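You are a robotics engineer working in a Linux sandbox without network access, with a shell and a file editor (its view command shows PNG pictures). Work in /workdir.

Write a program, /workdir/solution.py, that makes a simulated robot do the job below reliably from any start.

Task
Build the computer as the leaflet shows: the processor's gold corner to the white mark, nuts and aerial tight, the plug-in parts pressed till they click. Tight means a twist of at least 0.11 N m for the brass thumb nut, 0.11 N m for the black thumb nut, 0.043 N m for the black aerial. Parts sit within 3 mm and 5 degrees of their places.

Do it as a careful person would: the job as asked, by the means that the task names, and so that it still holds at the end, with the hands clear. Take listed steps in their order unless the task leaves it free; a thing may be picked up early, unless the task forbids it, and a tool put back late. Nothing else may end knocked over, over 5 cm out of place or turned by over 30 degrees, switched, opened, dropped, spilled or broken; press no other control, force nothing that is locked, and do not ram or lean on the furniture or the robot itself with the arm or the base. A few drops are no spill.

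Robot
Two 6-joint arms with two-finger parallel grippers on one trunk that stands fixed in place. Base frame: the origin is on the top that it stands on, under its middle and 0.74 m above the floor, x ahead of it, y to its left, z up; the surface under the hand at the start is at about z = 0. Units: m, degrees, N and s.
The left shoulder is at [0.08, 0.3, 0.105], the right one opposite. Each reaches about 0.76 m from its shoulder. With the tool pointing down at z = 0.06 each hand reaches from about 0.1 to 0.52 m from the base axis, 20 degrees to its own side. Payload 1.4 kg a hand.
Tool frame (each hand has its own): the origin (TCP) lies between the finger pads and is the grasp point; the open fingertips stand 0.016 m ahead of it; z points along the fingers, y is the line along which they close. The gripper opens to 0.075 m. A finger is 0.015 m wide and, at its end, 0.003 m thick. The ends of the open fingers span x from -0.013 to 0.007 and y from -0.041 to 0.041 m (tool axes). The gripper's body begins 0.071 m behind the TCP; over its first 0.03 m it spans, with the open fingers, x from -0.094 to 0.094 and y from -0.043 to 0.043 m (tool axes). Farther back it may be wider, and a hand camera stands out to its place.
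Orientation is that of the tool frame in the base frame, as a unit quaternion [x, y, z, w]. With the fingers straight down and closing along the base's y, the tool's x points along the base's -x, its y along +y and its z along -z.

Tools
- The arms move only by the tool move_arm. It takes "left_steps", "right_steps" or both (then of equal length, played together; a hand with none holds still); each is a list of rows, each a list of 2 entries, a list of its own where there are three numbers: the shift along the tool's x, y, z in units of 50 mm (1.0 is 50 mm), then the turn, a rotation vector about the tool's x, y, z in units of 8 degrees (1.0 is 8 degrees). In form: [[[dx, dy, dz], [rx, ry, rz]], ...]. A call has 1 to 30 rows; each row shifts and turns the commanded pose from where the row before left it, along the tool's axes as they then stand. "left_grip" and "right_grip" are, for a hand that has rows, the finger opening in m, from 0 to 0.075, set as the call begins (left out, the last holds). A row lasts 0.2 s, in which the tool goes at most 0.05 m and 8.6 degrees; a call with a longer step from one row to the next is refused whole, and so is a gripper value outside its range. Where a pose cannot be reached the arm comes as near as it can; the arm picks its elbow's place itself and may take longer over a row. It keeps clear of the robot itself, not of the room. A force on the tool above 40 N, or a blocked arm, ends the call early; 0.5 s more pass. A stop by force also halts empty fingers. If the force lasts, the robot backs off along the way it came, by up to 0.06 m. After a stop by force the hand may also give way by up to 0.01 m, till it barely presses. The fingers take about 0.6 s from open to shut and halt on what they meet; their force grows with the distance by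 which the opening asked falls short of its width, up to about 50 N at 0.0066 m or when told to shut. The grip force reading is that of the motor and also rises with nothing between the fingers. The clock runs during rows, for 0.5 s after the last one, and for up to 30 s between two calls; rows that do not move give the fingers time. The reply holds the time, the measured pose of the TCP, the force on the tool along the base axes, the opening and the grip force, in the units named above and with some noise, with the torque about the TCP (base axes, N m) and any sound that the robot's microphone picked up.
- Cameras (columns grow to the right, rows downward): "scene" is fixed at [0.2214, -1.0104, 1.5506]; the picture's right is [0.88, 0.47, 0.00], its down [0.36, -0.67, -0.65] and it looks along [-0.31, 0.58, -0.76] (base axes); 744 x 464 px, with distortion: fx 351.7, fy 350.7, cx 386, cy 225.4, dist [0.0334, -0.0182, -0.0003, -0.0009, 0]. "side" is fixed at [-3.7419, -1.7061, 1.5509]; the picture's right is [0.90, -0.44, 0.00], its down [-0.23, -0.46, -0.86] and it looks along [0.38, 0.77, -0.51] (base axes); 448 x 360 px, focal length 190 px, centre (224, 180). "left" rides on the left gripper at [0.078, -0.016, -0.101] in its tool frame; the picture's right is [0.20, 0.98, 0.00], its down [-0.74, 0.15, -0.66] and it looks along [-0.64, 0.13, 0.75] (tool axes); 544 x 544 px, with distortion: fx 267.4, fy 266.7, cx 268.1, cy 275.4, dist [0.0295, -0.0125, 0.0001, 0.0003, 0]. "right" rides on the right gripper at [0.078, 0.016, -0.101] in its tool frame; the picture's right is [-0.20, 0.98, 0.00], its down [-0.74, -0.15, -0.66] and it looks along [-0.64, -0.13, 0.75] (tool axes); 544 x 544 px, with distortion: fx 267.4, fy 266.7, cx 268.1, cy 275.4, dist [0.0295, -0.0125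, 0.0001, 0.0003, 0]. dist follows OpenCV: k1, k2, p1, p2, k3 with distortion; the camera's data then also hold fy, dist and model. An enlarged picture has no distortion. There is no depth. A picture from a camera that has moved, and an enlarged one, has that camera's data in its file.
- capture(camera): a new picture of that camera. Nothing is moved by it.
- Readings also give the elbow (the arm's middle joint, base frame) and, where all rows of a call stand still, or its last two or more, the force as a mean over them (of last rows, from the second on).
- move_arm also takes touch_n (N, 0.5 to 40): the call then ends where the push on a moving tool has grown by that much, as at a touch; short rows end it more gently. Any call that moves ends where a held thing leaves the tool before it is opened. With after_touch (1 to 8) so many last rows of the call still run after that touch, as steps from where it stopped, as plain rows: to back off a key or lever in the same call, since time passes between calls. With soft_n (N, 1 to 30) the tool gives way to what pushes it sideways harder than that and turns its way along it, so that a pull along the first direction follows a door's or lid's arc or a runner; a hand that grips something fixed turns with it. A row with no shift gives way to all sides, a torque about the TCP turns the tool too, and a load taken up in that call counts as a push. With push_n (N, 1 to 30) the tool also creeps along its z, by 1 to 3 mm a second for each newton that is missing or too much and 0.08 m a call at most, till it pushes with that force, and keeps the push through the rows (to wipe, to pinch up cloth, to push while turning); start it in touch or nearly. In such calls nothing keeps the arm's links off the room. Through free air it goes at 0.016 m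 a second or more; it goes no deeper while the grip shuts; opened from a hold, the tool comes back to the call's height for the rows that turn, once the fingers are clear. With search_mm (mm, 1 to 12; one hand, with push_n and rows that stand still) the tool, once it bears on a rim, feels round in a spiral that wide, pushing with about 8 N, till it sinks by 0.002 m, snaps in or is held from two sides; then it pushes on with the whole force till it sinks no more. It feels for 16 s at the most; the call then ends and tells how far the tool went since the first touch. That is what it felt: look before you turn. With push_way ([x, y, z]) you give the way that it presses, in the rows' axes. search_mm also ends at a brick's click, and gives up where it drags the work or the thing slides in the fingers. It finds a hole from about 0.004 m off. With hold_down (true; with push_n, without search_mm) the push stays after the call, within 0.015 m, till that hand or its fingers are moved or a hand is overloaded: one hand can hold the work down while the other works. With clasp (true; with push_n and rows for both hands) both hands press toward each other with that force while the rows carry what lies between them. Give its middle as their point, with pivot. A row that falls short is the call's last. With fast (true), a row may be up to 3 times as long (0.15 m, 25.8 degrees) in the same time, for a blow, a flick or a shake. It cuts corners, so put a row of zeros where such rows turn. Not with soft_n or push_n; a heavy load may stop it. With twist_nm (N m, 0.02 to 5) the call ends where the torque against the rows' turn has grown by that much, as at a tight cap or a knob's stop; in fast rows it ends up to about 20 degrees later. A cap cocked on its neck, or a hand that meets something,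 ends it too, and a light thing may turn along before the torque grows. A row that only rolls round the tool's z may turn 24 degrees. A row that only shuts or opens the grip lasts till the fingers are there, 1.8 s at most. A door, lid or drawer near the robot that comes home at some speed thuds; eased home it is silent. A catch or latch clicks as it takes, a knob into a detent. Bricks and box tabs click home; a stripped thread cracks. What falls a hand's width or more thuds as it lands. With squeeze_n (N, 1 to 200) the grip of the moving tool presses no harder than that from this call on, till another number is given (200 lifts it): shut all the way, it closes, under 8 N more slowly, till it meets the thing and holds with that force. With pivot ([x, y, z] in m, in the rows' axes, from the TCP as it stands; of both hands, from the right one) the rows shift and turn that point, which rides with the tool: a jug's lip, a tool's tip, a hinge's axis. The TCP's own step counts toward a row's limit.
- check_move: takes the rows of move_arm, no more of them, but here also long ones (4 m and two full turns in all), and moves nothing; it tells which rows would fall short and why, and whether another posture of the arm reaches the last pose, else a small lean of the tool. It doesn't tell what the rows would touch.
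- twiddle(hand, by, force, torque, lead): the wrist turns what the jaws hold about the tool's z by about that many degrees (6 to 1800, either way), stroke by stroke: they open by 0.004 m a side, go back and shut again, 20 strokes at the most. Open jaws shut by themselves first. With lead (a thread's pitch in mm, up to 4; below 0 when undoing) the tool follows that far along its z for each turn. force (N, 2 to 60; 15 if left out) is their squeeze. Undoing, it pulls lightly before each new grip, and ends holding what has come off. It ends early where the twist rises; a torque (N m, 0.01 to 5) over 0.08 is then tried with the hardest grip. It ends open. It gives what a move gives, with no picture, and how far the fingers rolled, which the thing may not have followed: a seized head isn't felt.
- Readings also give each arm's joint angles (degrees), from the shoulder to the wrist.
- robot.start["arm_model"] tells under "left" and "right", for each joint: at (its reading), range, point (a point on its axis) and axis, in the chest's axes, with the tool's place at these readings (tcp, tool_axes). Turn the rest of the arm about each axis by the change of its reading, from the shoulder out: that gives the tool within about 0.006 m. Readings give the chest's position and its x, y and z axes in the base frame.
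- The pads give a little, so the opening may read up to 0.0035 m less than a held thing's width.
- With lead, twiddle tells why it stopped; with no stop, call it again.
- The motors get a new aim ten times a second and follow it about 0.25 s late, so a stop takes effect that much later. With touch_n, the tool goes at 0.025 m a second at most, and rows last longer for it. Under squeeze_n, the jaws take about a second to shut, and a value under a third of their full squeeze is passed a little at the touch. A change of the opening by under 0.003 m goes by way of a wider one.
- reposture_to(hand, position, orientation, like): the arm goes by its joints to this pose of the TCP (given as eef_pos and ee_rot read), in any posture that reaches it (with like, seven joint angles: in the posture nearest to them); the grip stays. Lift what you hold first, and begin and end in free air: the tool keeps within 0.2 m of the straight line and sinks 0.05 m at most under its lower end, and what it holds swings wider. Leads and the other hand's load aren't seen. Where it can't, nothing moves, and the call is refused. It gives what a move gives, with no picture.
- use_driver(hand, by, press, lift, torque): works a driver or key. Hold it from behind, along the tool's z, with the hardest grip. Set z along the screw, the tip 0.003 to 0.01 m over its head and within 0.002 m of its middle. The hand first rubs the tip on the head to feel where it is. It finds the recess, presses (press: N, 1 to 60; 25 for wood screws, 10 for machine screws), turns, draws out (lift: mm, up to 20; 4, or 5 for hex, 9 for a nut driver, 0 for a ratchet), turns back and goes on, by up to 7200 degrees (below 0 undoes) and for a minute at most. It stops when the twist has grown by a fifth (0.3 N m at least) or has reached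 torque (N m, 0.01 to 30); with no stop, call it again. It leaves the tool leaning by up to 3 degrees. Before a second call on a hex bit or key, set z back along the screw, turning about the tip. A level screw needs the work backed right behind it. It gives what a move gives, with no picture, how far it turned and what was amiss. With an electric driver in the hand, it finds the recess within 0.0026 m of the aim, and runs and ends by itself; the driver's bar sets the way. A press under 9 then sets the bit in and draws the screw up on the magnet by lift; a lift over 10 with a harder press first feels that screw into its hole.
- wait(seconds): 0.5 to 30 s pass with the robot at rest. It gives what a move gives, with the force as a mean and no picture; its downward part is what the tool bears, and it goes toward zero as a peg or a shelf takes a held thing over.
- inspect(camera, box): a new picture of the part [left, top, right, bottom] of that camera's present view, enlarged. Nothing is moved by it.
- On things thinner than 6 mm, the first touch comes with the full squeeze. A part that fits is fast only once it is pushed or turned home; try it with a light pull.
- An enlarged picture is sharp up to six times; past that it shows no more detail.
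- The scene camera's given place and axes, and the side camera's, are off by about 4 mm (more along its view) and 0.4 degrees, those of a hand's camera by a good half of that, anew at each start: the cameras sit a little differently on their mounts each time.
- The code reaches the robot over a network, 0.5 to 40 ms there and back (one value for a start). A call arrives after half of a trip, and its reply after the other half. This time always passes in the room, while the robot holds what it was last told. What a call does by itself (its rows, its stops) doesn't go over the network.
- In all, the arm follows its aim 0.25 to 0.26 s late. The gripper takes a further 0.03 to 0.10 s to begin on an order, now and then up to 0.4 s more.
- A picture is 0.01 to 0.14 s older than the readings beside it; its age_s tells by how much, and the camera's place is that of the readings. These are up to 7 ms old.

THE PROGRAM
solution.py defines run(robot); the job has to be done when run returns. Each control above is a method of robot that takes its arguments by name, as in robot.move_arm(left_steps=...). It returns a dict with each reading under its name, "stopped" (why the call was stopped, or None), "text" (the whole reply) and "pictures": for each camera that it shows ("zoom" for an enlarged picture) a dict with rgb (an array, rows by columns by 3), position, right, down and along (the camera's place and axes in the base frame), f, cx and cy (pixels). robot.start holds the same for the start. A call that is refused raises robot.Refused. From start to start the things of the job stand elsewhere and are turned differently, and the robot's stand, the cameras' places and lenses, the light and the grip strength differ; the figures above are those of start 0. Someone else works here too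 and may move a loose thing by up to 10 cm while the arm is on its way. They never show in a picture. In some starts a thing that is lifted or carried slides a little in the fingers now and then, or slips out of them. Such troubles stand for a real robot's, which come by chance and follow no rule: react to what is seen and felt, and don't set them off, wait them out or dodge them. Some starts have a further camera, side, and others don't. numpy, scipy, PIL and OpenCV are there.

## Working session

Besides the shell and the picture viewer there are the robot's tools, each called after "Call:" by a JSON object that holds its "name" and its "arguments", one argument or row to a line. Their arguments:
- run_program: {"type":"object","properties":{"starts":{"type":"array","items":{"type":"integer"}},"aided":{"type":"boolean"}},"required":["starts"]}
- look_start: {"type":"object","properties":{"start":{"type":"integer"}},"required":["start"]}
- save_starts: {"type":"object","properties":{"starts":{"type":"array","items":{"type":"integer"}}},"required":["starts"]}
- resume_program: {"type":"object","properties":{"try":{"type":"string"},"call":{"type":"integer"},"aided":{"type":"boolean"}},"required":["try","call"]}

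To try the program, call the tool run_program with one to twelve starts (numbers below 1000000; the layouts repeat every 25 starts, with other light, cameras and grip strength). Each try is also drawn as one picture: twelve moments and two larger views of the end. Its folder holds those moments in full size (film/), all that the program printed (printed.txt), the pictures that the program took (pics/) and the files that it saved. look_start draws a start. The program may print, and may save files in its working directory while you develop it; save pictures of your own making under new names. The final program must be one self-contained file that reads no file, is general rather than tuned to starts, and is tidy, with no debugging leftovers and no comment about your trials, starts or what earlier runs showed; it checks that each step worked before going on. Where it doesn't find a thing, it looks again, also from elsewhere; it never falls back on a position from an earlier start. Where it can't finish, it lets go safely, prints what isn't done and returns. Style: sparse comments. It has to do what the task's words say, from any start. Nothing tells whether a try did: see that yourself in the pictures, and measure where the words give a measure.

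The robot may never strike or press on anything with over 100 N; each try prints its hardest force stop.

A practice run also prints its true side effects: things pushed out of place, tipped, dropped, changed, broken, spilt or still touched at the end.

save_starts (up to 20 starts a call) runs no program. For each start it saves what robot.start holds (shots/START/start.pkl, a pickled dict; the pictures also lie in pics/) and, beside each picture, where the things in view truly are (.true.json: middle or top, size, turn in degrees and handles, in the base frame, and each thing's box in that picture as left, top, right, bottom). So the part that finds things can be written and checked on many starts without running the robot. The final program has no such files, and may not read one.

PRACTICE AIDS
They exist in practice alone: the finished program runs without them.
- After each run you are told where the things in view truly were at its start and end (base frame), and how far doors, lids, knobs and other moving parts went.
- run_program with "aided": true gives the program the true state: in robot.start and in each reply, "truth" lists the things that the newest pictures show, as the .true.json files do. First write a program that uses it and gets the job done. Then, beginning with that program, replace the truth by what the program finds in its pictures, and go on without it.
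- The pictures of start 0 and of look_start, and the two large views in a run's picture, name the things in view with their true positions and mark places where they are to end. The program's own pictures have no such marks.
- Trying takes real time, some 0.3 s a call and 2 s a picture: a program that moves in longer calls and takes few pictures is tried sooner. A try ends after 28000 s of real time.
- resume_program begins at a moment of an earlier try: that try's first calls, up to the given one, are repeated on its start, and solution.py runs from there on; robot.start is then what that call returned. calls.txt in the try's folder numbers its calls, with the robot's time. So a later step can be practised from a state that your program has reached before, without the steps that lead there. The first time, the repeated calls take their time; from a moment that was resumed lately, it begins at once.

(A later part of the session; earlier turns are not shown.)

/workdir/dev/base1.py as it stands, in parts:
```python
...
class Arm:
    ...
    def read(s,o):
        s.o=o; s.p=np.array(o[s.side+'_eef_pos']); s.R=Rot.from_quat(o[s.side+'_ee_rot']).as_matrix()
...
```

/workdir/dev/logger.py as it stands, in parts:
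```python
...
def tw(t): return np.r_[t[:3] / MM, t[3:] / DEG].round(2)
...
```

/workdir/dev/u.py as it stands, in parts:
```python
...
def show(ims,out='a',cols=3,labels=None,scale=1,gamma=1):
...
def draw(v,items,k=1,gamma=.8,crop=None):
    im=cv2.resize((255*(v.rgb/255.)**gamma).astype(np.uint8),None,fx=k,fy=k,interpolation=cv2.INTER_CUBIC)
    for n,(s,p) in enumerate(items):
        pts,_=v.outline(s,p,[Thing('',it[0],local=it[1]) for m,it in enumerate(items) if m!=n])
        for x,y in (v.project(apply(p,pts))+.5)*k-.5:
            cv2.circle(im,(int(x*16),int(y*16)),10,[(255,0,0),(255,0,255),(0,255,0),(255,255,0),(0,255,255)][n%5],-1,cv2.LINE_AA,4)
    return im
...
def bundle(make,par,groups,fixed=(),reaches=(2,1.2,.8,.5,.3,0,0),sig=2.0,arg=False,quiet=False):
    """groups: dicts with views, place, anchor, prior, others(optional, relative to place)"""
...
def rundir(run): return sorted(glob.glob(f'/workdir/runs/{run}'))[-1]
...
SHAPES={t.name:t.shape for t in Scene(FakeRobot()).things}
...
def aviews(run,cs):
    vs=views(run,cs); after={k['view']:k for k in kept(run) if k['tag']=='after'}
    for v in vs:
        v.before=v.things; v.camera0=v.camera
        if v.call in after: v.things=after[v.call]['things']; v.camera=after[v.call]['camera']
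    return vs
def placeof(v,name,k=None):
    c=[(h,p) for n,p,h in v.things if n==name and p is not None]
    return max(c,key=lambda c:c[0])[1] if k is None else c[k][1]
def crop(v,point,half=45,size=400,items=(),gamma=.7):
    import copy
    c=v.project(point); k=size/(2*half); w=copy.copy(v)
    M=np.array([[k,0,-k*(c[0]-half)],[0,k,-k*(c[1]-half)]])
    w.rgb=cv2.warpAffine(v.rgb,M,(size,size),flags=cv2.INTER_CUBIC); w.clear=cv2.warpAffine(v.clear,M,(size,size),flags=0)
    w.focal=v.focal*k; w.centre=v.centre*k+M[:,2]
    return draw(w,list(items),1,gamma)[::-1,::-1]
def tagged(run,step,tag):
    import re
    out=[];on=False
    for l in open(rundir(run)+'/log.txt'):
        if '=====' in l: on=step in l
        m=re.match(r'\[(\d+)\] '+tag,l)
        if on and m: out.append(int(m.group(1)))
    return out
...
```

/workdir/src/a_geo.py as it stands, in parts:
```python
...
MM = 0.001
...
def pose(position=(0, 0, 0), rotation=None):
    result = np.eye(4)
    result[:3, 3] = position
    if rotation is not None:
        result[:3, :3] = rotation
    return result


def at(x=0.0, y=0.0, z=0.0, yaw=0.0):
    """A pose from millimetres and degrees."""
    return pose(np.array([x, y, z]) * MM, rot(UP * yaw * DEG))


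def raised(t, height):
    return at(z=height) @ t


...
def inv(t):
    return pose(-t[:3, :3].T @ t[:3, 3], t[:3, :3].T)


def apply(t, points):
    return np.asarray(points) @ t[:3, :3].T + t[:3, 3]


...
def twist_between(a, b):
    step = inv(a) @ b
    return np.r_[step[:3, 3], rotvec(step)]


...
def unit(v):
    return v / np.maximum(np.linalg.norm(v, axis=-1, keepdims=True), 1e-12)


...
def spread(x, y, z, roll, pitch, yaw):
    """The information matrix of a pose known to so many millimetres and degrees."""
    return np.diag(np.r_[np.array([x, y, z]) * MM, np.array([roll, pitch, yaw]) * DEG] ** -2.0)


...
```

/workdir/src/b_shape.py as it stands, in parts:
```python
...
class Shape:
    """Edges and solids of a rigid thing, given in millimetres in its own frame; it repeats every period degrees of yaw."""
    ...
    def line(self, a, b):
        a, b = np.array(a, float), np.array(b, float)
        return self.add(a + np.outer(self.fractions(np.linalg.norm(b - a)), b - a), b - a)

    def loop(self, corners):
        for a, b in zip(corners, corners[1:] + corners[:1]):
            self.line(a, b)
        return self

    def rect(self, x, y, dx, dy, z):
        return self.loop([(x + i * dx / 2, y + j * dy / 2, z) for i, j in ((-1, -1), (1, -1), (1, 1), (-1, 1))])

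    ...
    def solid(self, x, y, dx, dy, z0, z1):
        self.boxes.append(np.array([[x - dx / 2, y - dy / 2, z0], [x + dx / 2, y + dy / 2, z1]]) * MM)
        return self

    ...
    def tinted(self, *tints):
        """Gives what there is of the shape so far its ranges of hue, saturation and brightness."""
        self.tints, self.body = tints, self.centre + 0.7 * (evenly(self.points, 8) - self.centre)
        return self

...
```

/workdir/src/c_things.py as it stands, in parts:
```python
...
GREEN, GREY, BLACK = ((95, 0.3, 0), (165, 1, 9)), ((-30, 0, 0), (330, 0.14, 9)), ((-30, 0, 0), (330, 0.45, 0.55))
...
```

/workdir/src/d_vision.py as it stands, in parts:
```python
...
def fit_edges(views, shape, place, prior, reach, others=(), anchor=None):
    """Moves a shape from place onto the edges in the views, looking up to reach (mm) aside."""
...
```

```bash
cd /workdir && grep -n "def aviews" -A14 dev/*.py | head -40; grep -n "def draw" -A16 dev/u.py; grep -n "def crop" -A8 dev/*.py | head -14;  ./py <<'E'
from u import *
ims=[]
for r,c in (('036_start116',340),('036_start116',345),('036_start114',392)):
    v=aviews(r,[c])[0]; P=placeof(v,'processor')
    ims+= [draw(v,[]),draw(v,[(SHAPES['processor'],P)])]
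show(ims,cols=2,scale=1)
print([i.shape for i in ims])
E
```

```text
dev/u.py:221:def aviews(run,cs):
dev/u.py-222-    vs=views(run,cs); after={k['view']:k for k in kept(run) if k['tag']=='after'}
dev/u.py-223-    for v in vs:
dev/u.py-224-        v.before=v.things; v.camera0=v.camera
dev/u.py-225-        if v.call in after: v.things=after[v.call]['things']; v.camera=after[v.call]['camera']
dev/u.py-226-    return vs
dev/u.py-227-def placeof(v,name,k=None):
dev/u.py-228-    c=[(h,p) for n,p,h in v.things if n==name and p is not None]
dev/u.py-229-    return max(c,key=lambda c:c[0])[1] if k is None else c[k][1]
dev/u.py-230-def crop(v,point,half=45,size=400,items=(),gamma=.7):
dev/u.py-231-    import copy
dev/u.py-232-    c=v.project(point); k=size/(2*half); w=copy.copy(v)
dev/u.py-233-    M=np.array([[k,0,-k*(c[0]-half)],[0,k,-k*(c[1]-half)]])
dev/u.py-234-    w.rgb=cv2.warpAffine(v.rgb,M,(size,size),flags=cv2.INTER_CUBIC); w.clear=cv2.warpAffine(v.clear,M,(size,size),flags=0)
dev/u.py-235-    w.focal=v.focal*k; w.centre=v.centre*k+M[:,2]
22:def draw(v,items,k=1,gamma=.8,crop=None):
23-    im=cv2.resize((255*(v.rgb/255.)**gamma).astype(np.uint8),None,fx=k,fy=k,interpolation=cv2.INTER_CUBIC)
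24-    for n,(s,p) in enumerate(items):
25-        pts,_=v.outline(s,p,[Thing('',it[0],local=it[1]) for m,it in enumerate(items) if m!=n])
26-        for x,y in (v.project(apply(p,pts))+.5)*k-.5:
27-            cv2.circle(im,(int(x*16),int(y*16)),10,[(255,0,0),(255,0,255),(0,255,0),(255,255,0),(0,255,255)][n%5],-1,cv2.LINE_AA,4)
28-    return im
29-def rectify(v,place,z,x0,x1,y0,y1,k=6,grid=10,axes='xy',gamma=.7):
30-    a,b=np.meshgrid(np.arange(x0,x1,1/k),np.arange(y1,y0,-1/k))
31-    P={'xy':np.dstack([a,b,z+0*a]),'xz':np.dstack([a,z+0*a,b]),'yz':np.dstack([z+0*a,a,b])}[axes]
32-    px=v.project(apply(place,P*MM)).astype(np.float32)
33-    im=cv2.remap((255*(v.rgb/255.)**gamma).astype(np.uint8),px,None,cv2.INTER_CUBIC); o=im.copy()
34-    for x in range(int(np.ceil(x0/grid)*grid),int(x1),grid): cv2.line(o,(int((x-x0)*k),0),(int((x-x0)*k),9999),(255,255,0),1)
35-    for y in range(int(np.ceil(y0/grid)*grid),int(y1),grid): cv2.line(o,(0,int((y1-y)*k)),(9999,int((y1-y)*k)),(255,255,0),1)
36-    im=cv2.addWeighted(im,.7,o,.3,0)
37-    for x in range(int(np.ceil(x0/grid)*grid),int(x1),grid): cv2.putText(im,str(x),(int((x-x0)*k)+1,im.shape[0]-3),0,.4,(255,0,0),1)
38-    for y in range(int(np.ceil(y0/grid)*grid),int(y1),grid): cv2.putText(im,str(y),(1,int((y1-y)*k)-2),0,.4,(255,0,0),1)
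dev/u.py:230:def crop(v,point,half=45,size=400,items=(),gamma=.7):
dev/u.py-231-    import copy
dev/u.py-232-    c=v.project(point); k=size/(2*half); w=copy.copy(v)
dev/u.py-233-    M=np.array([[k,0,-k*(c[0]-half)],[0,k,-k*(c[1]-half)]])
dev/u.py-234-    w.rgb=cv2.warpAffine(v.rgb,M,(size,size),flags=cv2.INTER_CUBIC); w.clear=cv2.warpAffine(v.clear,M,(size,size),flags=0)
dev/u.py-235-    w.focal=v.focal*k; w.centre=v.centre*k+M[:,2]
dev/u.py-236-    return draw(w,list(items),1,gamma)[::-1,::-1]
dev/u.py-237-def tagged(run,step,tag):
dev/u.py-238-    import re
[(544, 544, 3), (544, 544, 3), (544, 544, 3), (544, 544, 3), (544, 544, 3), (544, 544, 3)]
```

View /workdir/tmp/a.png

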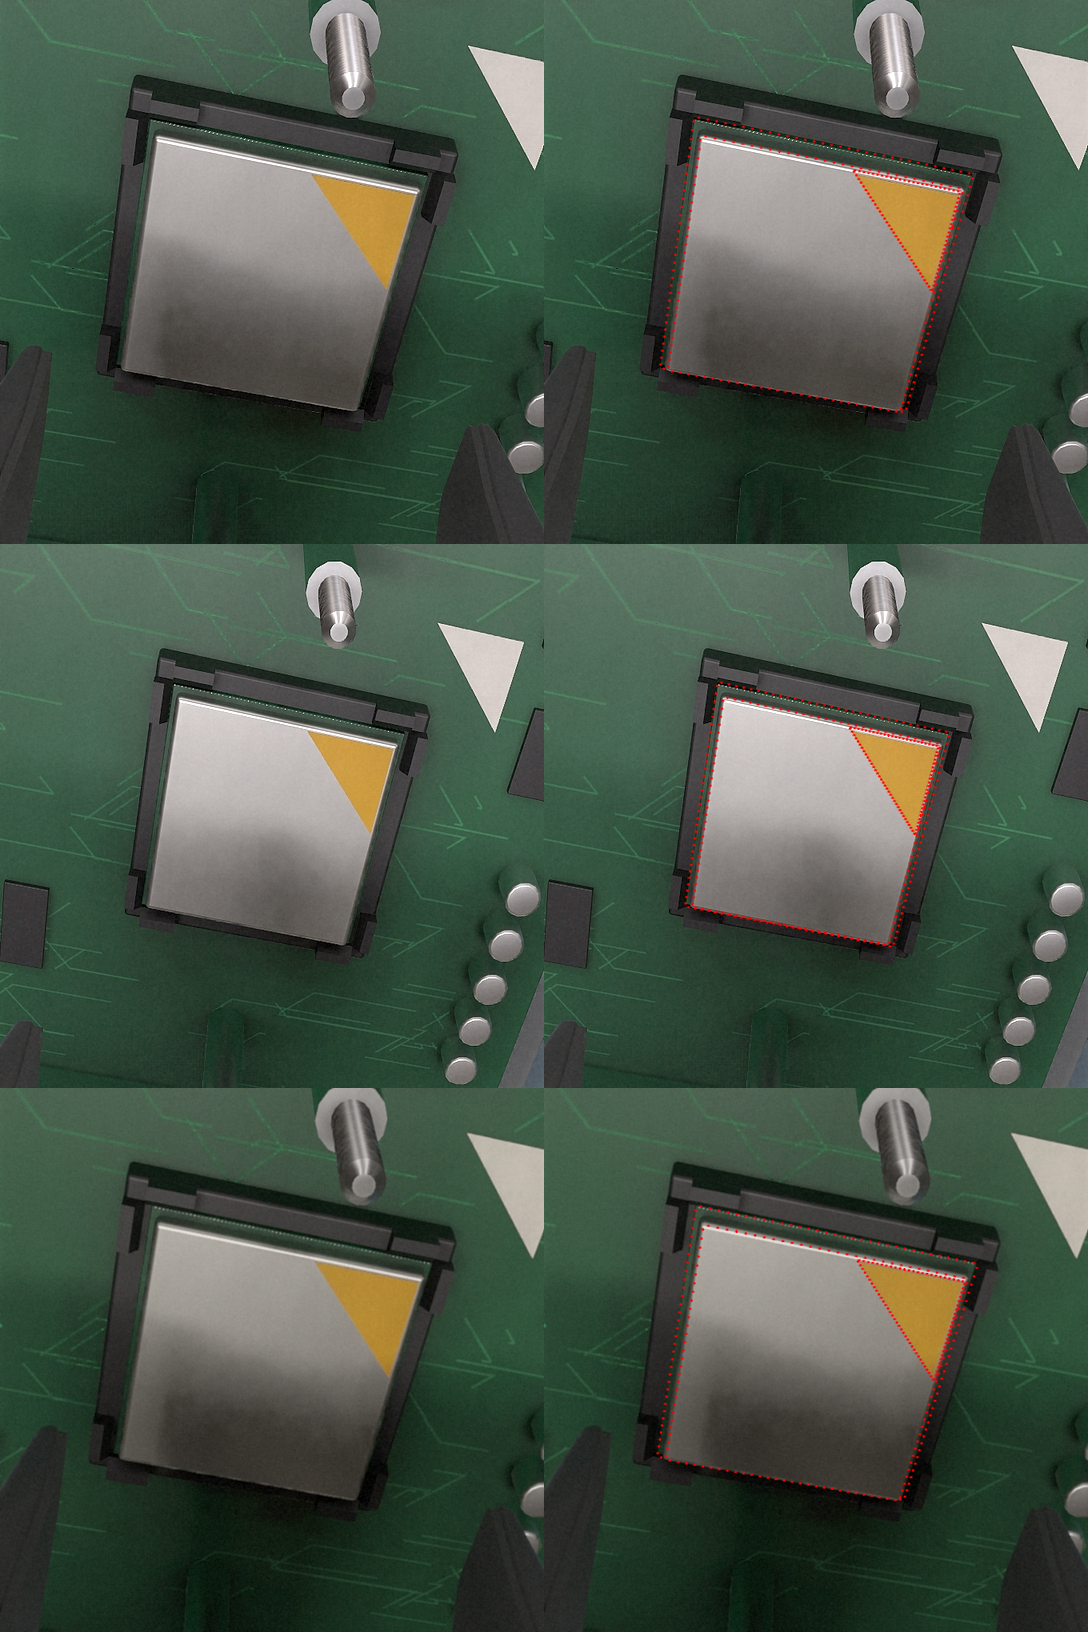

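```bash
cd /workdir && W=150 dev/lg 036_start123 "processor" | cut -c1-150 | sed -n 1,70p; grep -h -A1 "check processor" runs/0[0-3]*/log.txt | grep TRUE | grep -v "27) yaw" | head
```

```text
[298] ===== processor 486.0
[302] choose processor (0.5 2.8) (0 0 8.4 0 0 0) (-30 34 81 62 90 45) 6 2
[306] spot processor 0.99 0.62 (-0.47 -0.44 -1.94 -0.1 -0.03 1.19)
[312] shut 36.2 (-0.02 -0.1 0.39 0.16 -0.16 0)
[318] base 0.71 0.71 (-2.13 0.31 0.07 -0.18 0.08 -0.22)
[318] held 0.63 (0.8 0.16 -1.89 0.05 -0.14 -0.37) 0.69 (-0.18 0.24 -0.08 0.13 -2.22 -0.11) 
[322] base 0.73 0.73 (-0.18 -0.12 -0.1 -0.02 0.02 -0.04)
[322] held 0.6 (0.96 0.01 -2.14 0.04 -0.07 -0.43) 0.72 (-0.17 0.25 -0.14 0.09 -2.01 -0.14) 
[322] TRUE  (351 84 35) yaw -90.0 tilt 0 (33 37) 
[332]   press 4 (-0.56 -0.6 0.84) (0.14 0.17 -0.23) (6.9 -3.3 4.8)
[333]   press 4 (-0.75 -0.16 0.57) (0.26 0.17 -0.23) (0.7 -1 5.4)
[334]   press 7 (-0.81 -0.43 -0.06) (0.26 0.05 -0.35) (2.6 -1.8 11.6)
[335]   press 0 (-0.53 -0.63 1.1) (0.02 0.06 -0.46) (0.5 0.4 0.8)
[340] base 0.67 0.68 (0.69 -0.17 0.14 0.07 0.03 0.1)
[340] check processor 0.75 (0.37 0.05 -0.98 0.41 -2.28 -0.54)
[340] TRUE  (350 83 27) yaw -91.0 tilt 0 (25 29) 
[345] base 0.63 0.64 (0.31 0.14 -0.34 -0.1 -0.08 -0.04)
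[345] check processor 0.82 (0.46 0.06 -1.64 0.07 -2.47 -0.71)
[345] TRUE  (350 83 27) yaw -91.0 tilt 0 (25 29) 
[348] RETRY the processor does not sit right 
[353] choose processor (3.2 2.8) (0 0 8.4 0 0 0) (35 25 93 56 90 35) 6 2
[357] base 0.68 0.68 (-1.99 0.29 -0.43 -0.12 0.18 -0.27)
[357] spot processor 0.94 0.79 (0.19 -0.01 0.25 0.22 -0.02 0.09)
[363] shut 43.4 (0.41 0.81 0.82 -0.01 0.1 -0.25)
[363] RETRY the fingers missed the processor 
[372] choose processor (2.4 5.9 5.8 27.8) (-1.97 0 9.36 0 -15 0) (40 13 108 41 100 38) (145.41 535.12 0 0 0 130) 51 4
[377] base 0.7 0.7 (-1.59 0.16 0.35 -0.08 0.28 -0.13)
[377] spot processor 0.83 0.66 (0.21 -0.24 0.26 -0.53 0.79 -0.58)
[383] shut 43.2 (0.05 0.32 1.49 -0.28 -0.1 0.04)
[383] RETRY the fingers missed the processor 
[392] choose processor (2.6 6.1 5.8 27.8) (1.9 0 9.1 0 15 0) (31 39 75 74 83 30) (145.41 535.12 0 0 0 70) 54 4
[397] base 0.65 0.65 (-1.89 -1.5 0.3 -0.04 -0.24 0.08)
[397] spot processor 1.0 0.83 (-0.49 0.2 -0.98 -0.37 -0.21 0.37)
[405] shut 43.2 (-0.07 -0.03 0.33 0.1 -0.23 -0.04)
[405] RETRY the fingers missed the processor 
[414] choose processor (2.8 6.1 5.8 52.8) (0 1.97 9.36 -11.77 -11.77 -89.44) (38 14 106 45 78 -51) (145.41 535.12 0 0 0 70) 54 4
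[419] base 0.78 0.78 (-0.2 1.31 -0.2 0.16 0.13 -0.32)
[419] spot processor 0.93 0.67 (-0.32 -2.13 0.69 -0.09 1.81 0.01)
[425] shut 43.2 (0.21 -0.37 0.97 0.01 0.07 -0.04)
[425] RETRY the fingers missed the processor 
[428] STOPPED Traceback (most recent call last):
  File "solution.py", line 2073, in run
    job.perform(*step)
    ~~~~~~~~~~~^^^^^^^
  File "solution.py", line 2052, in perform
    return (self.screw if handling.turns else self.mount)(arm, part, handling, *where)
           ~~~~~~~~~~~~~~~~~~~~~~~~~~~~~~~~~~~~~~~~~~~~~~^^^^^^^^^^^^^^^^^^^^^^^^^^^^^
  File "solution.py", line 1820, in mount
    goal = self.pick(arm, part, handling, base.place @ seat)
  File "solution.py", line 1723, in pick
    missing = self.grab(arm, part, handling, move.grip)
  File "solution.py", line 1665, in grab
    raise Trouble(f"the fingers missed the {part.name}")
<run_path>.Trouble: the fingers missed the processor

[430] ===== end 620.4
[127] TRUE {'name': 'processor', 'centre': [0.349, 0.082, 0.027], 'yaw': -90.0, 'tilt': 0, 'foot_top_z': [0.025, 0.029]}
[375] TRUE  (350 81 29) yaw -92.0 tilt 5 (25 32) 
[388] TRUE  (347 83 29) yaw -89.0 tilt 5 (25 32) 
[393] TRUE  (347 83 29) yaw -89.0 tilt 5 (25 32) 
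[439] TRUE  (347 83 29) yaw -90.0 tilt 5 (25 33) 
[444] TRUE  (347 83 29) yaw -90.0 tilt 5 (25 33) 
[558] TRUE  (349 83 29) yaw -88.0 tilt 5 (25 32) 
[563] TRUE  (349 83 29) yaw -88.0 tilt 5 (25 32) 
[637] TRUE  (347 83 29) yaw -90.0 tilt 5 (25 33) 
[642] TRUE  (347 83 29) yaw -90.0 tilt 5 (25 33) 
```

```bash
cd /workdir && sed -n 1,125p src/b_shape.py; sed -n 1,32p src/c_things.py
```

```text
# ---------------------------------------------------------------- shapes

class Shape:
    """Edges and solids of a rigid thing, given in millimetres in its own frame; it repeats every period degrees of yaw."""

    def __init__(self, spacing, period=360):
        self.spacing, self.period = spacing, period
        self.points = np.zeros((0, 3))
        self.tangents = np.zeros((0, 3))
        self.radii = np.zeros(0)
        self.boxes = []
        self.rods = []
        self.paint = []
        self.tints = self.body = None

    def add(self, points, tangents, radii=0.0):
        self.points = np.vstack([self.points, points * MM])
        self.tangents = np.vstack([self.tangents, np.broadcast_to(unit(tangents), points.shape)])
        self.radii = np.r_[self.radii, np.broadcast_to(radii, len(points)) * MM]
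        return self

    def fractions(self, length):
        count = max(2, int(length / self.spacing + 0.37))
        return (np.arange(count) + 0.5) / count

    def line(self, a, b):
        a, b = np.array(a, float), np.array(b, float)
        return self.add(a + np.outer(self.fractions(np.linalg.norm(b - a)), b - a), b - a)

    def loop(self, corners):
        for a, b in zip(corners, corners[1:] + corners[:1]):
            self.line(a, b)
        return self

    def rect(self, x, y, dx, dy, z):
        return self.loop([(x + i * dx / 2, y + j * dy / 2, z) for i, j in ((-1, -1), (1, -1), (1, 1), (-1, 1))])

    def circle(self, x, y, radius, z):
        angle = 2 * np.pi * self.fractions(max(2 * np.pi * radius, 12 * self.spacing))
        c, s = np.cos(angle), np.sin(angle)
        return self.add(np.c_[x + radius * c, y + radius * s, z + 0 * c], np.c_[-s, c, 0 * c])

    def solid(self, x, y, dx, dy, z0, z1):
        self.boxes.append(np.array([[x - dx / 2, y - dy / 2, z0], [x + dx / 2, y + dy / 2, z1]]) * MM)
        return self

    def cage(self, x, y, dx, dy, z0, z1):
        self.rect(x, y, dx, dy, z0).rect(x, y, dx, dy, z1)
        if z1 - z0 > 3:
            for cx in (x - dx / 2, x + dx / 2):
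                for cy in (y - dy / 2, y + dy / 2):
                    self.line((cx, cy, z0), (cx, cy, z1))
        return self

    def box(self, *extent):
        return self.cage(*extent).solid(*extent)

    def well(self, x, y, dx, dy, wall, z0, z1):
        """Four walls round an opening of dx by dy."""
        self.cage(x, y, dx + 2 * wall, dy + 2 * wall, z0, z1).rect(x, y, dx, dy, z1)
        for side in (-0.5, 0.5):
            self.solid(x + side * (dx + wall), y, wall, dy + 2 * wall, z0, z1)
            self.solid(x, y + side * (dy + wall), dx + 2 * wall, wall, z0, z1)
        return self

    def flanks(self, x, y, r0, r1, z0, z1):
        part = self.fractions(z1 - z0)
        for side in (-1, 1):
            self.add(np.c_[x + 0 * part, y + 0 * part, z0 + (z1 - z0) * part], UP, side * (r0 + (r1 - r0) * part))
        self.rods.append(np.array([x, y, min(r0, r1), z0, z1]) * MM)
        return self

    def rod(self, x, y, radius, z0, z1):
        return self.flanks(x, y, radius, radius, z0, z1).circle(x, y, radius, z0).circle(x, y, radius, z1)

    def painted(self, colour, x, y, dx, dy, z):
        """A level patch that is warm in colour (yellow to red), plain or dark."""
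        grid = np.mgrid[-0.5:0.5:5j, -0.5:0.5:5j].reshape(2, -1).T * (dx, dy) + (x, y)
        self.paint.append((colour, np.c_[grid, np.full(len(grid), z)] * MM))
        return self

    def tinted(self, *tints):
        """Gives what there is of the shape so far its ranges of hue, saturation and brightness."""
        self.tints, self.body = tints, self.centre + 0.7 * (evenly(self.points, 8) - self.centre)
        return self

    @property
    def centre(self):
        return (self.points.min(0) + self.points.max(0)) / 2

    @property
    def radius(self):
        return np.linalg.norm(self.points - self.centre, axis=1).max()

    def corners(self):
        boxes = self.boxes + [np.array([[x - radius, y - radius, z0], [x + radius, y + radius, z1]]) for x, y, radius, z0, z1 in self.rods]
        return np.array([corner for box in boxes for corner in itertools.product(*box.T)])

    def lowest(self, place):
        return apply(place, self.corners)[:, 2].min()

    def grounded(self, place):
        return raised(place, -self.lowest(place) / MM)

    def rested(self, place):
        """A measured place, set flat on the table if it nearly is; a round shape is rolled till its y is level."""
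        if self.period == ROUND:
            place = place @ at(yaw=np.arctan2(place[2, 1], place[2, 0]) / DEG)
        up = place[2, :3]
        flat = place @ pose(self.centre, rot(np.cross(up.round(), up))) @ pose(-self.centre)
        lies_flat = np.abs(up).max() > np.cos(2 * DEG + 2 * MM / self.radius) and self.lowest(flat) < 4 * MM
        return self.grounded(flat) if lies_flat else place

    def foot(self, place):
        """The middle of the side that is down at a place."""
        return np.clip(self.centre * UP - place[2, :3].round(), self.corners.min(0) * [1, 1, 0], self.corners.max(0))

    def lookalikes(self):
        """The turns about the centre that leave the shape's extent as it is."""
        size = np.ptp(self.points, axis=0)
        return [pose(self.centre, turn) @ pose(-self.centre) for turn in QUARTER_TURNS if np.allclose(np.abs(turn) @ size, size, rtol=0.1)]



# ---------------------------------------------------------------- the things

def finger_shape(opening):
    """The outline of the fingers as their own camera sees it, in the tool frame."""
    shape = Shape(1.5)
    for side in (-1, 1):
        for chain in (((6.8, 2.67, 15.25), (7.33, 7.32, -13), (8.4, 19.44, -45)),
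                      ((6.8, 0.25, 15.25), (-5.96, 0.25, 14.9), (-26.74, 0.25, -13), (-43.1, 1.73, -30))):
            corners = [(x, side * (opening / MM / 2 + y), z) for x, y, z in chain]
            for a, b in zip(corners, corners[1:]):
                shape.line(a, b)
    return shape


def finger_blocks(opening):
    """Convex pieces of both fingers, each as its eight corners in the tool frame."""
    sections = ((15.5, -6, 7, 2.8), (-13, -27, 7.5, 7.5), (-40, -56, 9, 18), (-53, -94, 9.5, 23.5), (-70, -94, 10, 28))
    rings = [[np.array([(x, side * (opening / MM / 2 + y), z) for x in (back, front) for y in (0, thick)]) * MM
              for z, back, front, thick in sections] for side in (-1, 1)]
    return [np.vstack(pair) for ring in rings for pair in zip(ring, ring[1:])]


@functools.lru_cache
def hand_points(opening):
    """Points all over the hand and its camera, in the tool frame."""
    def fill(corners, counts):
        weights = [np.c_[1 - part, part] for part in map(lambda n: np.linspace(0, 1, n), counts)]
        return np.einsum("ai,bj,ck,ijkd->abcd", *weights, corners.reshape(2, 2, 2, 3)).reshape(-1, 3)

    points = [fill(block, (count, 7, 2)) for block, count in zip(finger_blocks(opening), (10, 8, 8, 4) * 2)]
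```

```bash
cd /workdir && grep -n "def bundle" -A48 dev/u.py; cd dev && python t_enter.py '036_*'; grep -l "29) yaw.*tilt 5 (25" ../runs/*/log.txt
```

```text
56:def bundle(make,par,groups,fixed=(),reaches=(2,1.2,.8,.5,.3,0,0),sig=2.0,arg=False,quiet=False):
57-    """groups: dicts with views, place, anchor, prior, others(optional, relative to place)"""
58-    names=[k for k in par if k not in fixed]; p0=dict(par); n=len(names)
59-    for reach in reaches:
60-        cache={}
61-        def shapes(v):
62-            key=getattr(v,'arg',None) if arg else None
63-            if key not in cache:
64-                mk=(lambda p:make(p,key)) if arg else make
65-                cache[key]=(mk(par),[mk({**par,k:par[k]+1e-5}) for k in names])
66-            return cache[key]
67-        data=[]
68-        for g in groups:
69-            parts=[]
70-            for v in g['views']:
71-                S,D=shapes(v)
72-                keep,eye=visible(v,S,g['place'],g.get('others',()))
73-                if len(keep)<3: continue
74-                pts=S.edges(eye)[keep]; px,nr=v.normals(g['place'],pts,S.tangents[keep])
75-                depth=np.median(apply(inv(v.camera)@g['place'],pts)[:,2]); span=float(np.clip(reach*MM*v.focal[0]/depth,2.5,60))
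76-                J=v.jacobian(g['place'],pts,nr)
77-                G=np.array([((d.edges(eye)[keep]-pts)/1e-5*J[:,:3]).sum(1) for d in D]).T
78-                parts.append((*v.steps(px,nr,int(span)+2),J,G,np.full(len(pts),span/2)))
79-            data.append([np.concatenate(x) for x in zip(*parts)])
80-        dp=np.zeros(n); tws=[np.zeros(6) for g in groups]
81-        for shrink in .85**np.arange(8):
82-            H=np.eye(n)/sig**2; b=np.array([p0[k]-par[k] for k in names])/sig**2; st=[]
83-            for g,(off,w,J,G,wd),t in zip(groups,data,tws):
84-                aim,tr=match(off,w,J@t+G@dp,np.maximum(wd*shrink,.8)); g['share']=np.mean(tr>.4); g['rms']=np.sqrt(np.sum(tr*(aim-J@t-G@dp)**2)/tr.sum()); tr=tr/1.5**2
85-                A=(J.T*tr)@J+g['prior']; g['info']=A; a=J.T@(tr*aim)+g['prior']@twist_between(g['place'],g['anchor']); B=(J.T*tr)@G
86-                Ai=np.linalg.inv(A); H+=(G.T*tr)@G-B.T@Ai@B; b+=G.T@(tr*aim)-B.T@Ai@a; st.append((Ai,a,B))
87-            dp=np.linalg.solve(H,b); tws=[Ai@(a-B@dp) for Ai,a,B in st]
88-        for k,d in zip(names,dp): par[k]+=d
89-        for g,t in zip(groups,tws): g['place']=nudged(g['place'],t)
90-    sd=np.sqrt(np.diag(np.linalg.inv(H)))
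91-    if not quiet:
92-        print(', '.join(f'{k}={par[k]:.2f}'+(f'(±{s:.1f})' if s>.15 else '') for k,s in zip(names,sd)))
93-        print('share',np.round([g['share'] for g in groups],2)[:30],'rms',np.round(np.mean([g['rms'] for g in groups]),2))
94-    return par
95-NOM={s:pose([.0782,-k*.0162,-.1003],Rotation.from_matrix(np.array([[k*.2028,.9792,0],[-.7385,k*.1527,-.6566],[-.643,k*.1336,.7542]]).T).as_matrix()) for s,k in (('left',1),('right',-1))}
96-def loadv(run):
97-    L=load(run); M=dict(NOM)
98-    for side in M:
99-        es=[e for e in L if e['tag']=='finger' and e['side']==side]
100-        if es: M[side]=inv(fit_edges([View(es[3]['cam'],np.eye(4))],finger_shape(es[3]['opening']),inv(NOM[side]),spread(2,2,2,.25,.25,.25),7).place)
101-    for e in L:
102-        e['v']=V(e); e['mount']=M[e['side']]; e['v'].mask_hand(M[e['side']],e['opening'])
103-    return L
104-def find(L,name,n=0):
main board           n=12 missed=0 along 0.02±0.51 across 0.09±0.41 z -0.20±0.88 corr 0.37 presses [9, 6, 5, 5, 4, 4] stuck z []
brass nut A          n=12 missed=0 along -0.09±0.44 across 0.14±0.42 z 3.34±0.36 corr 0.37 presses [3, 2, 2, 1, 1, 1] stuck z []
brass nut B          n=12 missed=0 along 0.42±0.45 across -0.34±0.44 z 2.75±0.51 corr -0.06 presses [20, 3, 2, 2, 2, 1] stuck z [11.8]
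processor            n=17 missed=0 along 0.05±0.46 across -0.04±0.19 z 0.69±1.04 corr -0.76 presses [28, 5, 4, 4, 4, 4, 4] stuck z [1.7 3.4]
heat sink            n=9 missed=0 along 0.19±0.37 across -0.20±0.37 z 0.14±0.45 corr 0.42 presses [5, 5, 5, 4, 4] stuck z []
far black nut        n=10 missed=1 along 0.01±0.34 across 0.02±0.34 z 4.04±0.31 corr -0.01 presses [3, 3, 2, 1, 1] stuck z [13.9]
near black nut       n=11 missed=2 along -0.01±0.52 across -0.02±0.38 z 3.66±0.84 corr 0.08 presses [25, 8, 3, 1, 1] stuck z [12.9 15.1 14.6 14.6]
power supply         n=9 missed=0 along 0.14±0.79 across -0.03±0.46 z 0.97±0.47 corr -0.38 presses [9, 7, 5, 4, 4] stuck z []
fan                  n=9 missed=0 along 0.11±0.28 across 0.18±0.23 z 0.40±0.22 corr 0.58 presses [13, 6, 4, 3, 2] stuck z [7.4 6.9]
first memory stick   n=9 missed=0 along 0.10±0.52 across 0.22±0.44 z 0.34±0.47 corr 0.56 presses [6, 5, 5, 5, 4] stuck z []
second memory stick  n=9 missed=0 along -0.03±0.30 across 0.53±0.34 z 0.46±0.63 corr 0.36 presses [9, 6, 5, 4, 2] stuck z []
first disk           n=9 missed=0 along 0.47±0.42 across -0.02±0.57 z -0.00±0.26 corr -0.12 presses [8, 4, 4, 4, 2] stuck z []
second disk          n=9 missed=0 along 0.71±0.31 across 0.16±0.46 z -0.52±0.46 corr -0.82 presses [5, 5, 4, 3, 2] stuck z []
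network card         n=9 missed=0 along -0.19±0.44 across 0.17±0.19 z 0.47±0.32 corr 0.38 presses [7, 4, 4, 4, 2] stuck z []
boot stick           n=10 missed=1 along 1.11±0.44 across -0.03±0.45 z 0.32±0.32 corr 0.48 presses [17, 17, 16, 15, 13] stuck z [ 7.5  8.9  7.4  7.6  7.8 10.3  7.4  9.4  7.5  7.6]
aerial               n=9 missed=0 along -0.15±0.72 across -0.50±0.62 z 2.71±0.46 corr -0.62 presses [4, 2, 2, 1, 1] stuck z []
../runs/022_start48/log.txt
../runs/035_start102/log.txt
../runs/035_start103/log.txt
../runs/035_start108/log.txt
```

```bash
cd /workdir/dev && python t_enter.py '035_*' '022_*' | grep -E "nut|boot"; cd ..; for r in $(grep -l MISSED runs/036_*/log.txt); do echo $r; awk '/=====/{s=$0} /MISSED/{print s, $0}' $r; done; dev/sm '036_*' | cut -c1-260
```

```text
brass nut A          n=30 missed=7 along 0.14±0.41 across -0.18±0.57 z 3.41±0.73 corr -0.39 presses [19, 9, 3, 2, 1, 1, 1] stuck z [10.9 10.6 11.  10.8 11.6 11.2 11.3]
brass nut B          n=31 missed=9 along 0.42±0.39 across -0.13±0.47 z 3.00±0.37 corr 0.10 presses [20, 9, 4, 3, 2, 2, 2] stuck z [11.7 11.6 10.8 11.1 11.4 11.2 11.7 11.7 11.  10.7 10.7]
far black nut        n=22 missed=1 along 0.17±0.41 across -0.09±0.40 z 3.67±0.68 corr -0.25 presses [21, 8, 6, 3, 3, 2, 1] stuck z [12.  12.1 12.7]
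near black nut       n=22 missed=3 along 0.27±0.33 across -0.12±0.49 z 3.60±0.81 corr -0.34 presses [14, 7, 3, 2, 2, 2, 1] stuck z [12.5 11.8 11.5 13.2]
boot stick           n=15 missed=0 along 1.04±0.44 across -0.04±0.30 z 0.10±0.49 corr 0.43 presses [17, 17, 17, 17, 17, 17, 10] stuck z [8.2 9.6 7.6 7.9 7.7 7.5 7.9 6.8 6.4 7.1 6.8 6.8]
runs/036_start114/log.txt
[436] ===== far black nut 649.6 [491] MISSED (0, 0)
[1039] ===== boot stick 1448.2 [1092] MISSED (0, 0)
runs/036_start122/log.txt
[673] ===== near black nut 954.3 [725] MISSED (0, 0)
[673] ===== near black nut 954.3 [760] MISSED (0, 0)
036_start112 ['end', '1589.1'] braA:<54> braB:<58> farbla:<75> neabla:<104> farbla:<100> secdis:SS aer:<0>
036_start113 ['end', '700.0'] maiboa:Rf! braA:<57> braB:<54> pro:R5
036_start114 ['end', '1713.2'] braA:<52> braB:<55> heasin:SS farbla:m<76> neabla:<101> farbla:<90> secdis:SS boo:mS aer:<-1>
036_start115 ['end', '1898.6'] braA:<64> braB:<55> farbla:RR<61> neabla:<104> farbla:<82> aer:<0>
036_start116 ['end', '703.5'] braA:<60> braB:<54> pro:R5
036_start117 ['end', '1672.0'] maiboa:S braA:<57> braB:<53> heasin:S farbla:<74> neabla:f<94> farbla:<99> secmem:SS boo:S aer:<0>
036_start118 ['end', '1662.3'] braA:<59> braB:<58> farbla:<77> neabla:<97> farbla:<89> aer:<0>
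036_start119 ['end', '1632.0'] braA:<61> braB:<58> farbla:<83> neabla:<98> farbla:<95> aer:<0>
036_start120 ['end', '1770.8'] braA:<56> braB:<57> farbla:<67> neabla:<99> farbla:<87> powsup:Rf! aer:<0>
036_start121 ['end', '1590.3'] braA:<53> braB:Rf!<56> farbla:<76> neabla:<109> farbla:<89> aer:<0>
036_start122 ['end', '1793.7'] braA:<56> braB:<53> pro:R3 farbla:<75> neabla:mm<99> farbla:<88> aer:<0>
036_start123 ['end', '620.4'] braA:<56> braB:<54> pro:R5
```

```bash
cd /workdir && sed -n 126,150p src/b_shape.py; cat > dev/b_cpu2.py <<'E'
from u import *
import re
def seated(pats=('036_*',),z='27'):
    G=[]
    for r in sum((runs(p) for p in pats),[]):
        L=open(rundir(r)+'/log.txt').read()
        for m in list(re.finditer(r'\[(\d+)\] check processor.*\n.*TRUE  \((\d+) (\d+) '+z+r'\)',L))[:4]:
            c=int(m[1]); vs=aviews(r,[c-1,c]); B=placeof(vs[1],'main board'); P=B@at(0.2,28.3,5.4)
            G.append(dict(views=[vs[1]],wide=vs[0],board=B,place=P,anchor=P,goal=P,prior=spread(.5,.5,.15,.1,.1,1),others=[(SHAPES['main board'],raised(B,-1))],run=r,call=c))
    return G
E
./py <<'E'
from b_cpu2 import *
G=seated()
ims=[]
for g in (G[0],G[4],G[7],G[6]):
    v=g['views'][0]
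    for p in ((17.7,-17.7,4),(17.7,17.7,4),(-17.7,17.7,4),(-17.7,-17.7,4)):
        ims.append(crop(v,apply(g['place'],np.array(p)*MM),half=35,size=300))
show(ims,cols=4)
print(len(G),[(g['run'],g['call']) for g in (G[0],G[4],G[7],G[6])], [(inv(g['place'])@g['views'][0].camera)[:3,3].round(3) for g in G[:2]])
E
```

```text
    def coincides(self, a, b):
        """Whether the shape is much the same at the poses a and b."""
        step = twist_between(a @ pose(self.centre), b @ at(yaw=self.twin(inv(a) @ b)) @ pose(self.centre))
        return np.linalg.norm(step / np.repeat([self.radius, 1], 3)) < 0.25

    def twin(self, place):
        """The yaw that brings the shape nearest to the axes of the place's frame and leaves it as it looks."""
        return wrap(yaw_of(place), self.period) - yaw_of(place)

    def edges(self, eye):
        """Edge points as seen from eye, where the flanks of round things are outlines."""
        flat = (eye - self.points) * [1, 1, 0]
        toward = unit(flat)
        sine = np.clip(self.radii / np.maximum(np.linalg.norm(flat, axis=1), 1e-9), -1, 1)[:, None]
        return self.points + self.radii[:, None] * (toward * sine + np.cross(UP, toward) * np.sqrt(1 - sine ** 2))

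    def hides(self, eye, points, margin):
        """Which points lie behind the solids, these being grown by margin."""
        ray = points - eye
        ray[np.abs(ray) < 1e-9] = 1e-9
        hidden = np.zeros(len(points), bool)
        for low, high in self.boxes:
            a, b = (low - margin - eye) / ray, (high + margin - eye) / ray
            hidden |= np.minimum(a, b).max(1).clip(0) < np.minimum(np.maximum(a, b).min(1), 1)
        length = (ray[:, :2] ** 2).sum(1)
24 [('036_start112', 383), ('036_start114', 392), ('036_start116', 345), ('036_start116', 340)] [array([-0.076, -0.014,  0.156]), array([-0.077, -0.014,  0.196])]
```

View /workdir/tmp/a.png

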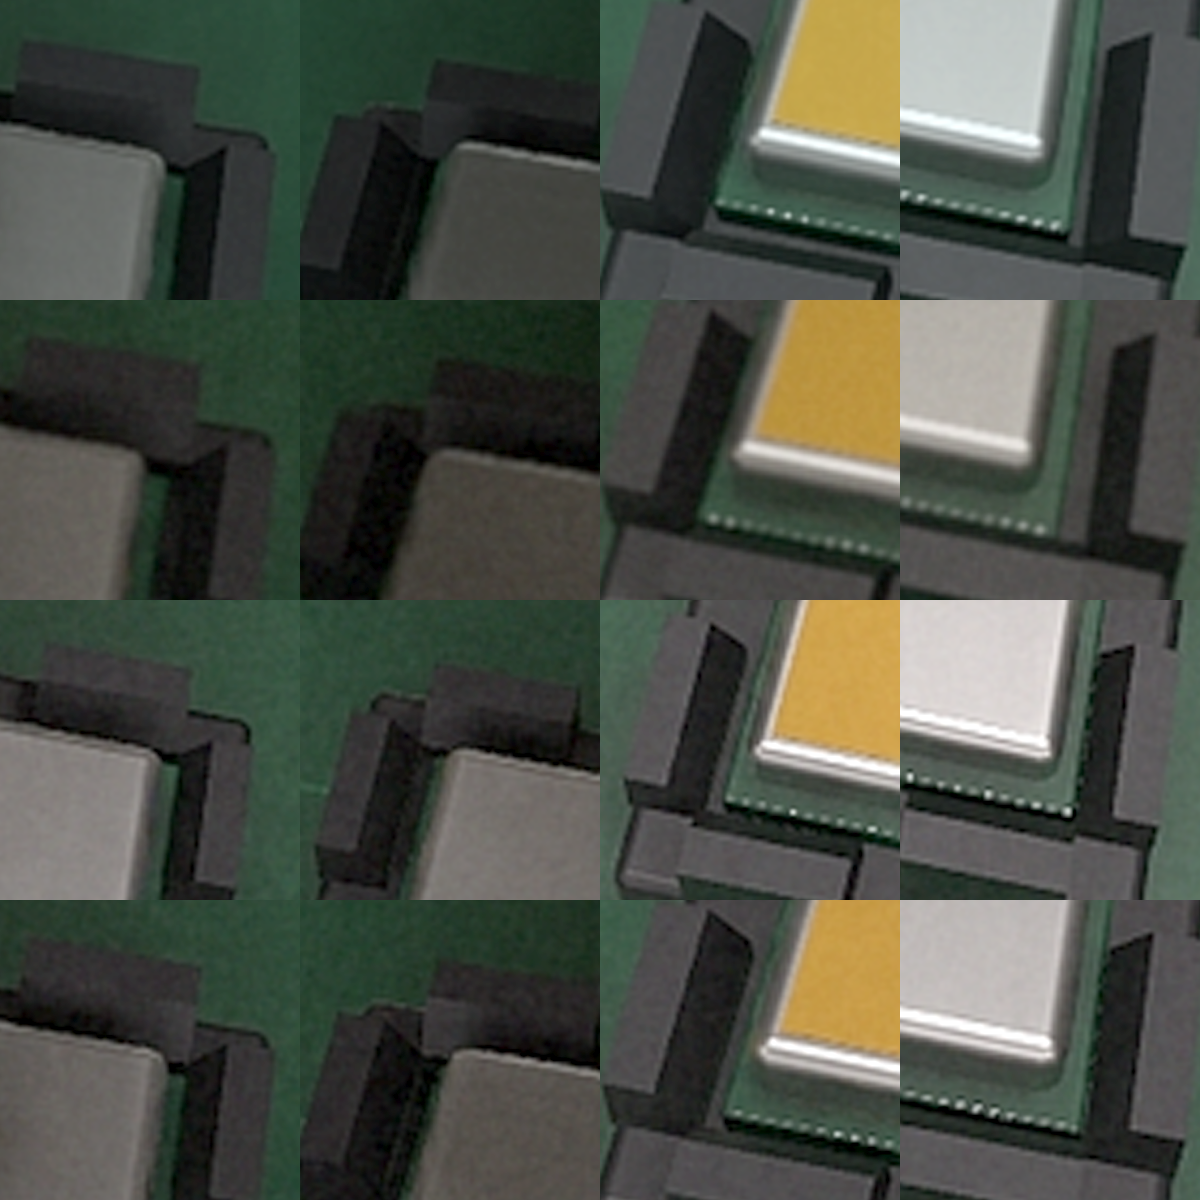

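```bash
cd /workdir && cat >> dev/b_cpu2.py <<'E'
def make(p):
    s=Shape(1.2).solid(0,0,38,38,0,1.4).solid(0,0,34,34,0,3.9)
    for y in (-1,1):
        s.line((-19,y*p['sy'],1.5),(19,y*p['sy'],1.5))
    s.line((p['sn'],-19,1.5),(p['sn'],19,1.5))
    s.line((-17,p['ll'],4),(17,p['ll'],4)).line((-17,p['lr'],4),(17,p['lr'],4))
    s.line((p['ln'],-17,4),(p['ln'],17,4)).line((p['lf'],-17,4),(p['lf'],17,4))
    s.spacing=.6
    s.tinted(GREY,GREEN).loop([(p['gx'],p['gl'],4.1),(p['gn'],p['gy'],4.1),(p['gn'],p['gl'],4.1)])
    return s
def free(G,S,tilt=3):
    out=[]
    for g in G:
        f=fit_edges([g['wide'],g['views'][0]],S,g['goal'],spread(1.5,1.5,.7,tilt,tilt,1),4)
        c=apply(inv(g['goal'])@f.place,np.array([(x,y,0) for x in (-19,19) for y in (-19,19)])*MM)[:,2]/MM
        out.append(np.r_[tw(twist_between(g['goal'],f.place)),c.max(),f.merit])
    return np.array(out)
E
./py <<'E'
from b_cpu2 import *
G=seated(('036_*','035_*'))
print(len(G))
np.set_printoptions(precision=2,suppress=True,linewidth=150)
for ln in (-17.3,-17.8,-18.3):
    for g in G: g['place']=g['goal']
    p=dict(sy=19,sn=-19,ll=17.7,lr=-17.7,ln=ln,lf=17.7,gx=-2.6,gy=2.6,gl=17.35,gn=-17.35)
    bundle(make,p,G,fixed=('lf',),sig=.7,quiet=True); print({k:round(v,2) for k,v in p.items()},np.mean([g['share'] for g in G]))
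    A=free(G,make(p)); print(A.mean(0),A.std(0),A[:,4].min(),A[:,4].max())
A=free(G,SHAPES['processor']); print(A.mean(0),A.std(0))
E
```

```text
36
{'sy': np.float64(17.76), 'sn': np.float64(-19.16), 'll': np.float64(17.23), 'lr': np.float64(-17.74), 'ln': np.float64(-17.8), 'lf': 17.7, 'gx': np.float64(-2.71), 'gy': np.float64(2.16), 'gl': np.float64(17.19), 'gn': np.float64(-17.85)} 0.9094920173784566
[ 0.06  0.17  0.17  0.25 -0.06 -0.08  0.42  0.72] [0.23 0.23 0.38 0.6  0.56 0.42 0.6  0.04] -2.16 1.84
{'sy': np.float64(17.76), 'sn': np.float64(-19.16), 'll': np.float64(17.23), 'lr': np.float64(-17.75), 'ln': np.float64(-17.8), 'lf': 17.7, 'gx': np.float64(-2.71), 'gy': np.float64(2.16), 'gl': np.float64(17.19), 'gn': np.float64(-17.85)} 0.9095868220807698
[ 0.06  0.17  0.17  0.24 -0.06 -0.08  0.42  0.72] [0.23 0.23 0.38 0.61 0.56 0.42 0.6  0.04] -2.16 1.84
{'sy': np.float64(17.76), 'sn': np.float64(-19.16), 'll': np.float64(17.23), 'lr': np.float64(-17.75), 'ln': np.float64(-17.8), 'lf': 17.7, 'gx': np.float64(-2.71), 'gy': np.float64(2.16), 'gl': np.float64(17.19), 'gn': np.float64(-17.85)} 0.9092076032715168
[ 0.06  0.17  0.17  0.24 -0.06 -0.08  0.42  0.72] [0.23 0.23 0.38 0.61 0.56 0.42 0.6  0.04] -2.16 1.84
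[ 0.54  0.11 -0.98 -0.56 -1.   -0.37 -0.44  0.66] [0.26 0.2  0.42 0.59 0.17 0.38 0.37 0.05]
```

```bash
cd /workdir && cat >> dev/b_cpu2.py <<'E'
def helds(pats):
    G=[]
    for r in sum((runs(p) for p in pats),[]):
        for b in tagged(r,'processor','held')[0:2]:
            w,v=aviews(r,[b-1,b]); P=placeof(v,'processor'); B=placeof(v,'main board')
            tc=[t for t in v.truth if 'processor' in t['name']][0]; tb=[t for t in w.truth if 'main board' in t['name']][0]
            true=np.r_[(np.array(tc['centre'])-tb['centre'])[:2]/MM+.3,tc['centre'][2]/MM-19.6-2]
            Q=pose(apply(B,true*MM),P[:3,:3])
            G.append(dict(views=[v],wide=w,place=Q,goal=Q,believed=P,anchor=Q,prior=spread(.5,.5,.5,.3,.3,1),others=[(SHAPES['main board'],B)],run=r))
    return G
def make2(p):
    s=Shape(1.2).rect(0,0,38,38,p['sz']).solid(0,0,38,38,0,1.2).solid(0,0,34.6,34.6,0,3.9).rect(p['lx'],0,p['ldx'],p['ldy'],4)
    s.spacing=.6
    n,l=p['lx']-p['ldx']/2,p['ldy']/2
    s.tinted(GREY,GREEN).loop([(p['gx'],l,4),(n,p['gy'],4),(n,l,4)])
    return s
def heldfit(H,S,depth):
    out=[]
    for g in H:
        v=g['views'][0]; ray=unit(apply(inv(g['goal']),v.camera[:3,3])); d=np.r_[ray,0,0,0]/(depth*MM)
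        f=fit_edges([g['wide'],v],S,g['goal'],spread(1,1,1,.1,.1,.3)+np.outer(d,d),4)
        out.append(np.r_[tw(twist_between(g['goal'],f.place)),f.merit])
    return np.array(out)
E
./py <<'E'
from b_cpu2 import *
G=seated(('036_*','035_*')); H=helds(('036_*',)); T=seated(('035_*','022_*'),'29')
print(len(G),len(H),len(T))
np.set_printoptions(precision=2,suppress=True,linewidth=150)
A=np.array([tw(twist_between(g['goal'],g['believed'])) for g in H]); print('believed',A.mean(0),A.std(0))
p=dict(sz=1.5,lx=0,ldx=35.5,ldy=35,gx=-2.7,gy=2.4)
bundle(make2,p,G+H,sig=.7,quiet=True); print({k:round(float(v),2) for k,v in p.items()},np.mean([g['share'] for g in G]))
for S in (make2(p),SHAPES['processor']):
    A=free(G,S); print('seated',A.mean(0),A.std(0),np.linalg.norm(A[:,3:5],axis=1).max(),A[:,6].max())
    A=free(T,S); print('tilted',np.linalg.norm(A[:,3:5],axis=1),A[:,6],A[:,7])
    A=free(H,S); print('held free',A.mean(0),A.std(0))
    A=heldfit(H,S,2); print('held',A.mean(0),A.std(0))
E
```

```text
36 24 11
believed [ 0.1   0.24 -0.04  0.    0.    0.  ] [0.56 0.47 0.66 0.   0.   0.  ]
{'sz': 0.94, 'lx': -0.09, 'ldx': 35.52, 'ldy': 34.97, 'gx': -2.62, 'gy': 2.43} 0.9067914697685691
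seated [ 0.34  0.06 -0.32  0.83 -0.27  0.14  0.07  0.64] [0.2  0.2  0.34 0.27 0.45 0.31 0.47 0.04] 2.101547049199708 2.0926896996895983
tilted [4.09 4.2  4.18 4.37 3.9  4.08 4.27 4.5  3.67 3.55 2.92] [1.91 2.25 1.97 2.45 2.45 2.84 2.71 3.09 1.86 2.39 1.87] [0.58 0.67 0.64 0.64 0.59 0.72 0.65 0.72 0.44 0.71 0.69]
held free [ 0.43  0.2  -0.22  0.32 -0.31  0.19  0.23  0.56] [0.82 0.58 0.98 0.62 1.06 0.31 1.01 0.14]
held [ 0.16  0.02  0.03 -0.   -0.05  0.02  0.56] [0.71 0.58 0.71 0.02 0.07 0.08 0.15]
seated [ 0.54  0.11 -0.98 -0.56 -1.   -0.37 -0.44  0.66] [0.26 0.2  0.42 0.59 0.17 0.38 0.37 0.05] 1.8962067397834024 0.12807858805383587
tilted [3.67 3.5  3.72 3.61 3.41 3.34 3.76 3.75 3.43 3.03 5.28] [1.66 1.39 1.62 1.49 1.92 1.73 2.13 1.9  1.89 1.48 3.17] [0.6  0.67 0.62 0.65 0.57 0.71 0.63 0.69 0.45 0.7  0.67]
held free [ 0.7   0.27 -0.83 -0.51 -0.98 -0.2  -0.3   0.52] [0.44 0.46 0.4  0.57 0.5  0.24 0.37 0.13]
held [-0.06  0.19  0.19 -0.02 -0.08  0.02  0.49] [0.48 0.51 0.72 0.02 0.04 0.05 0.13]
```

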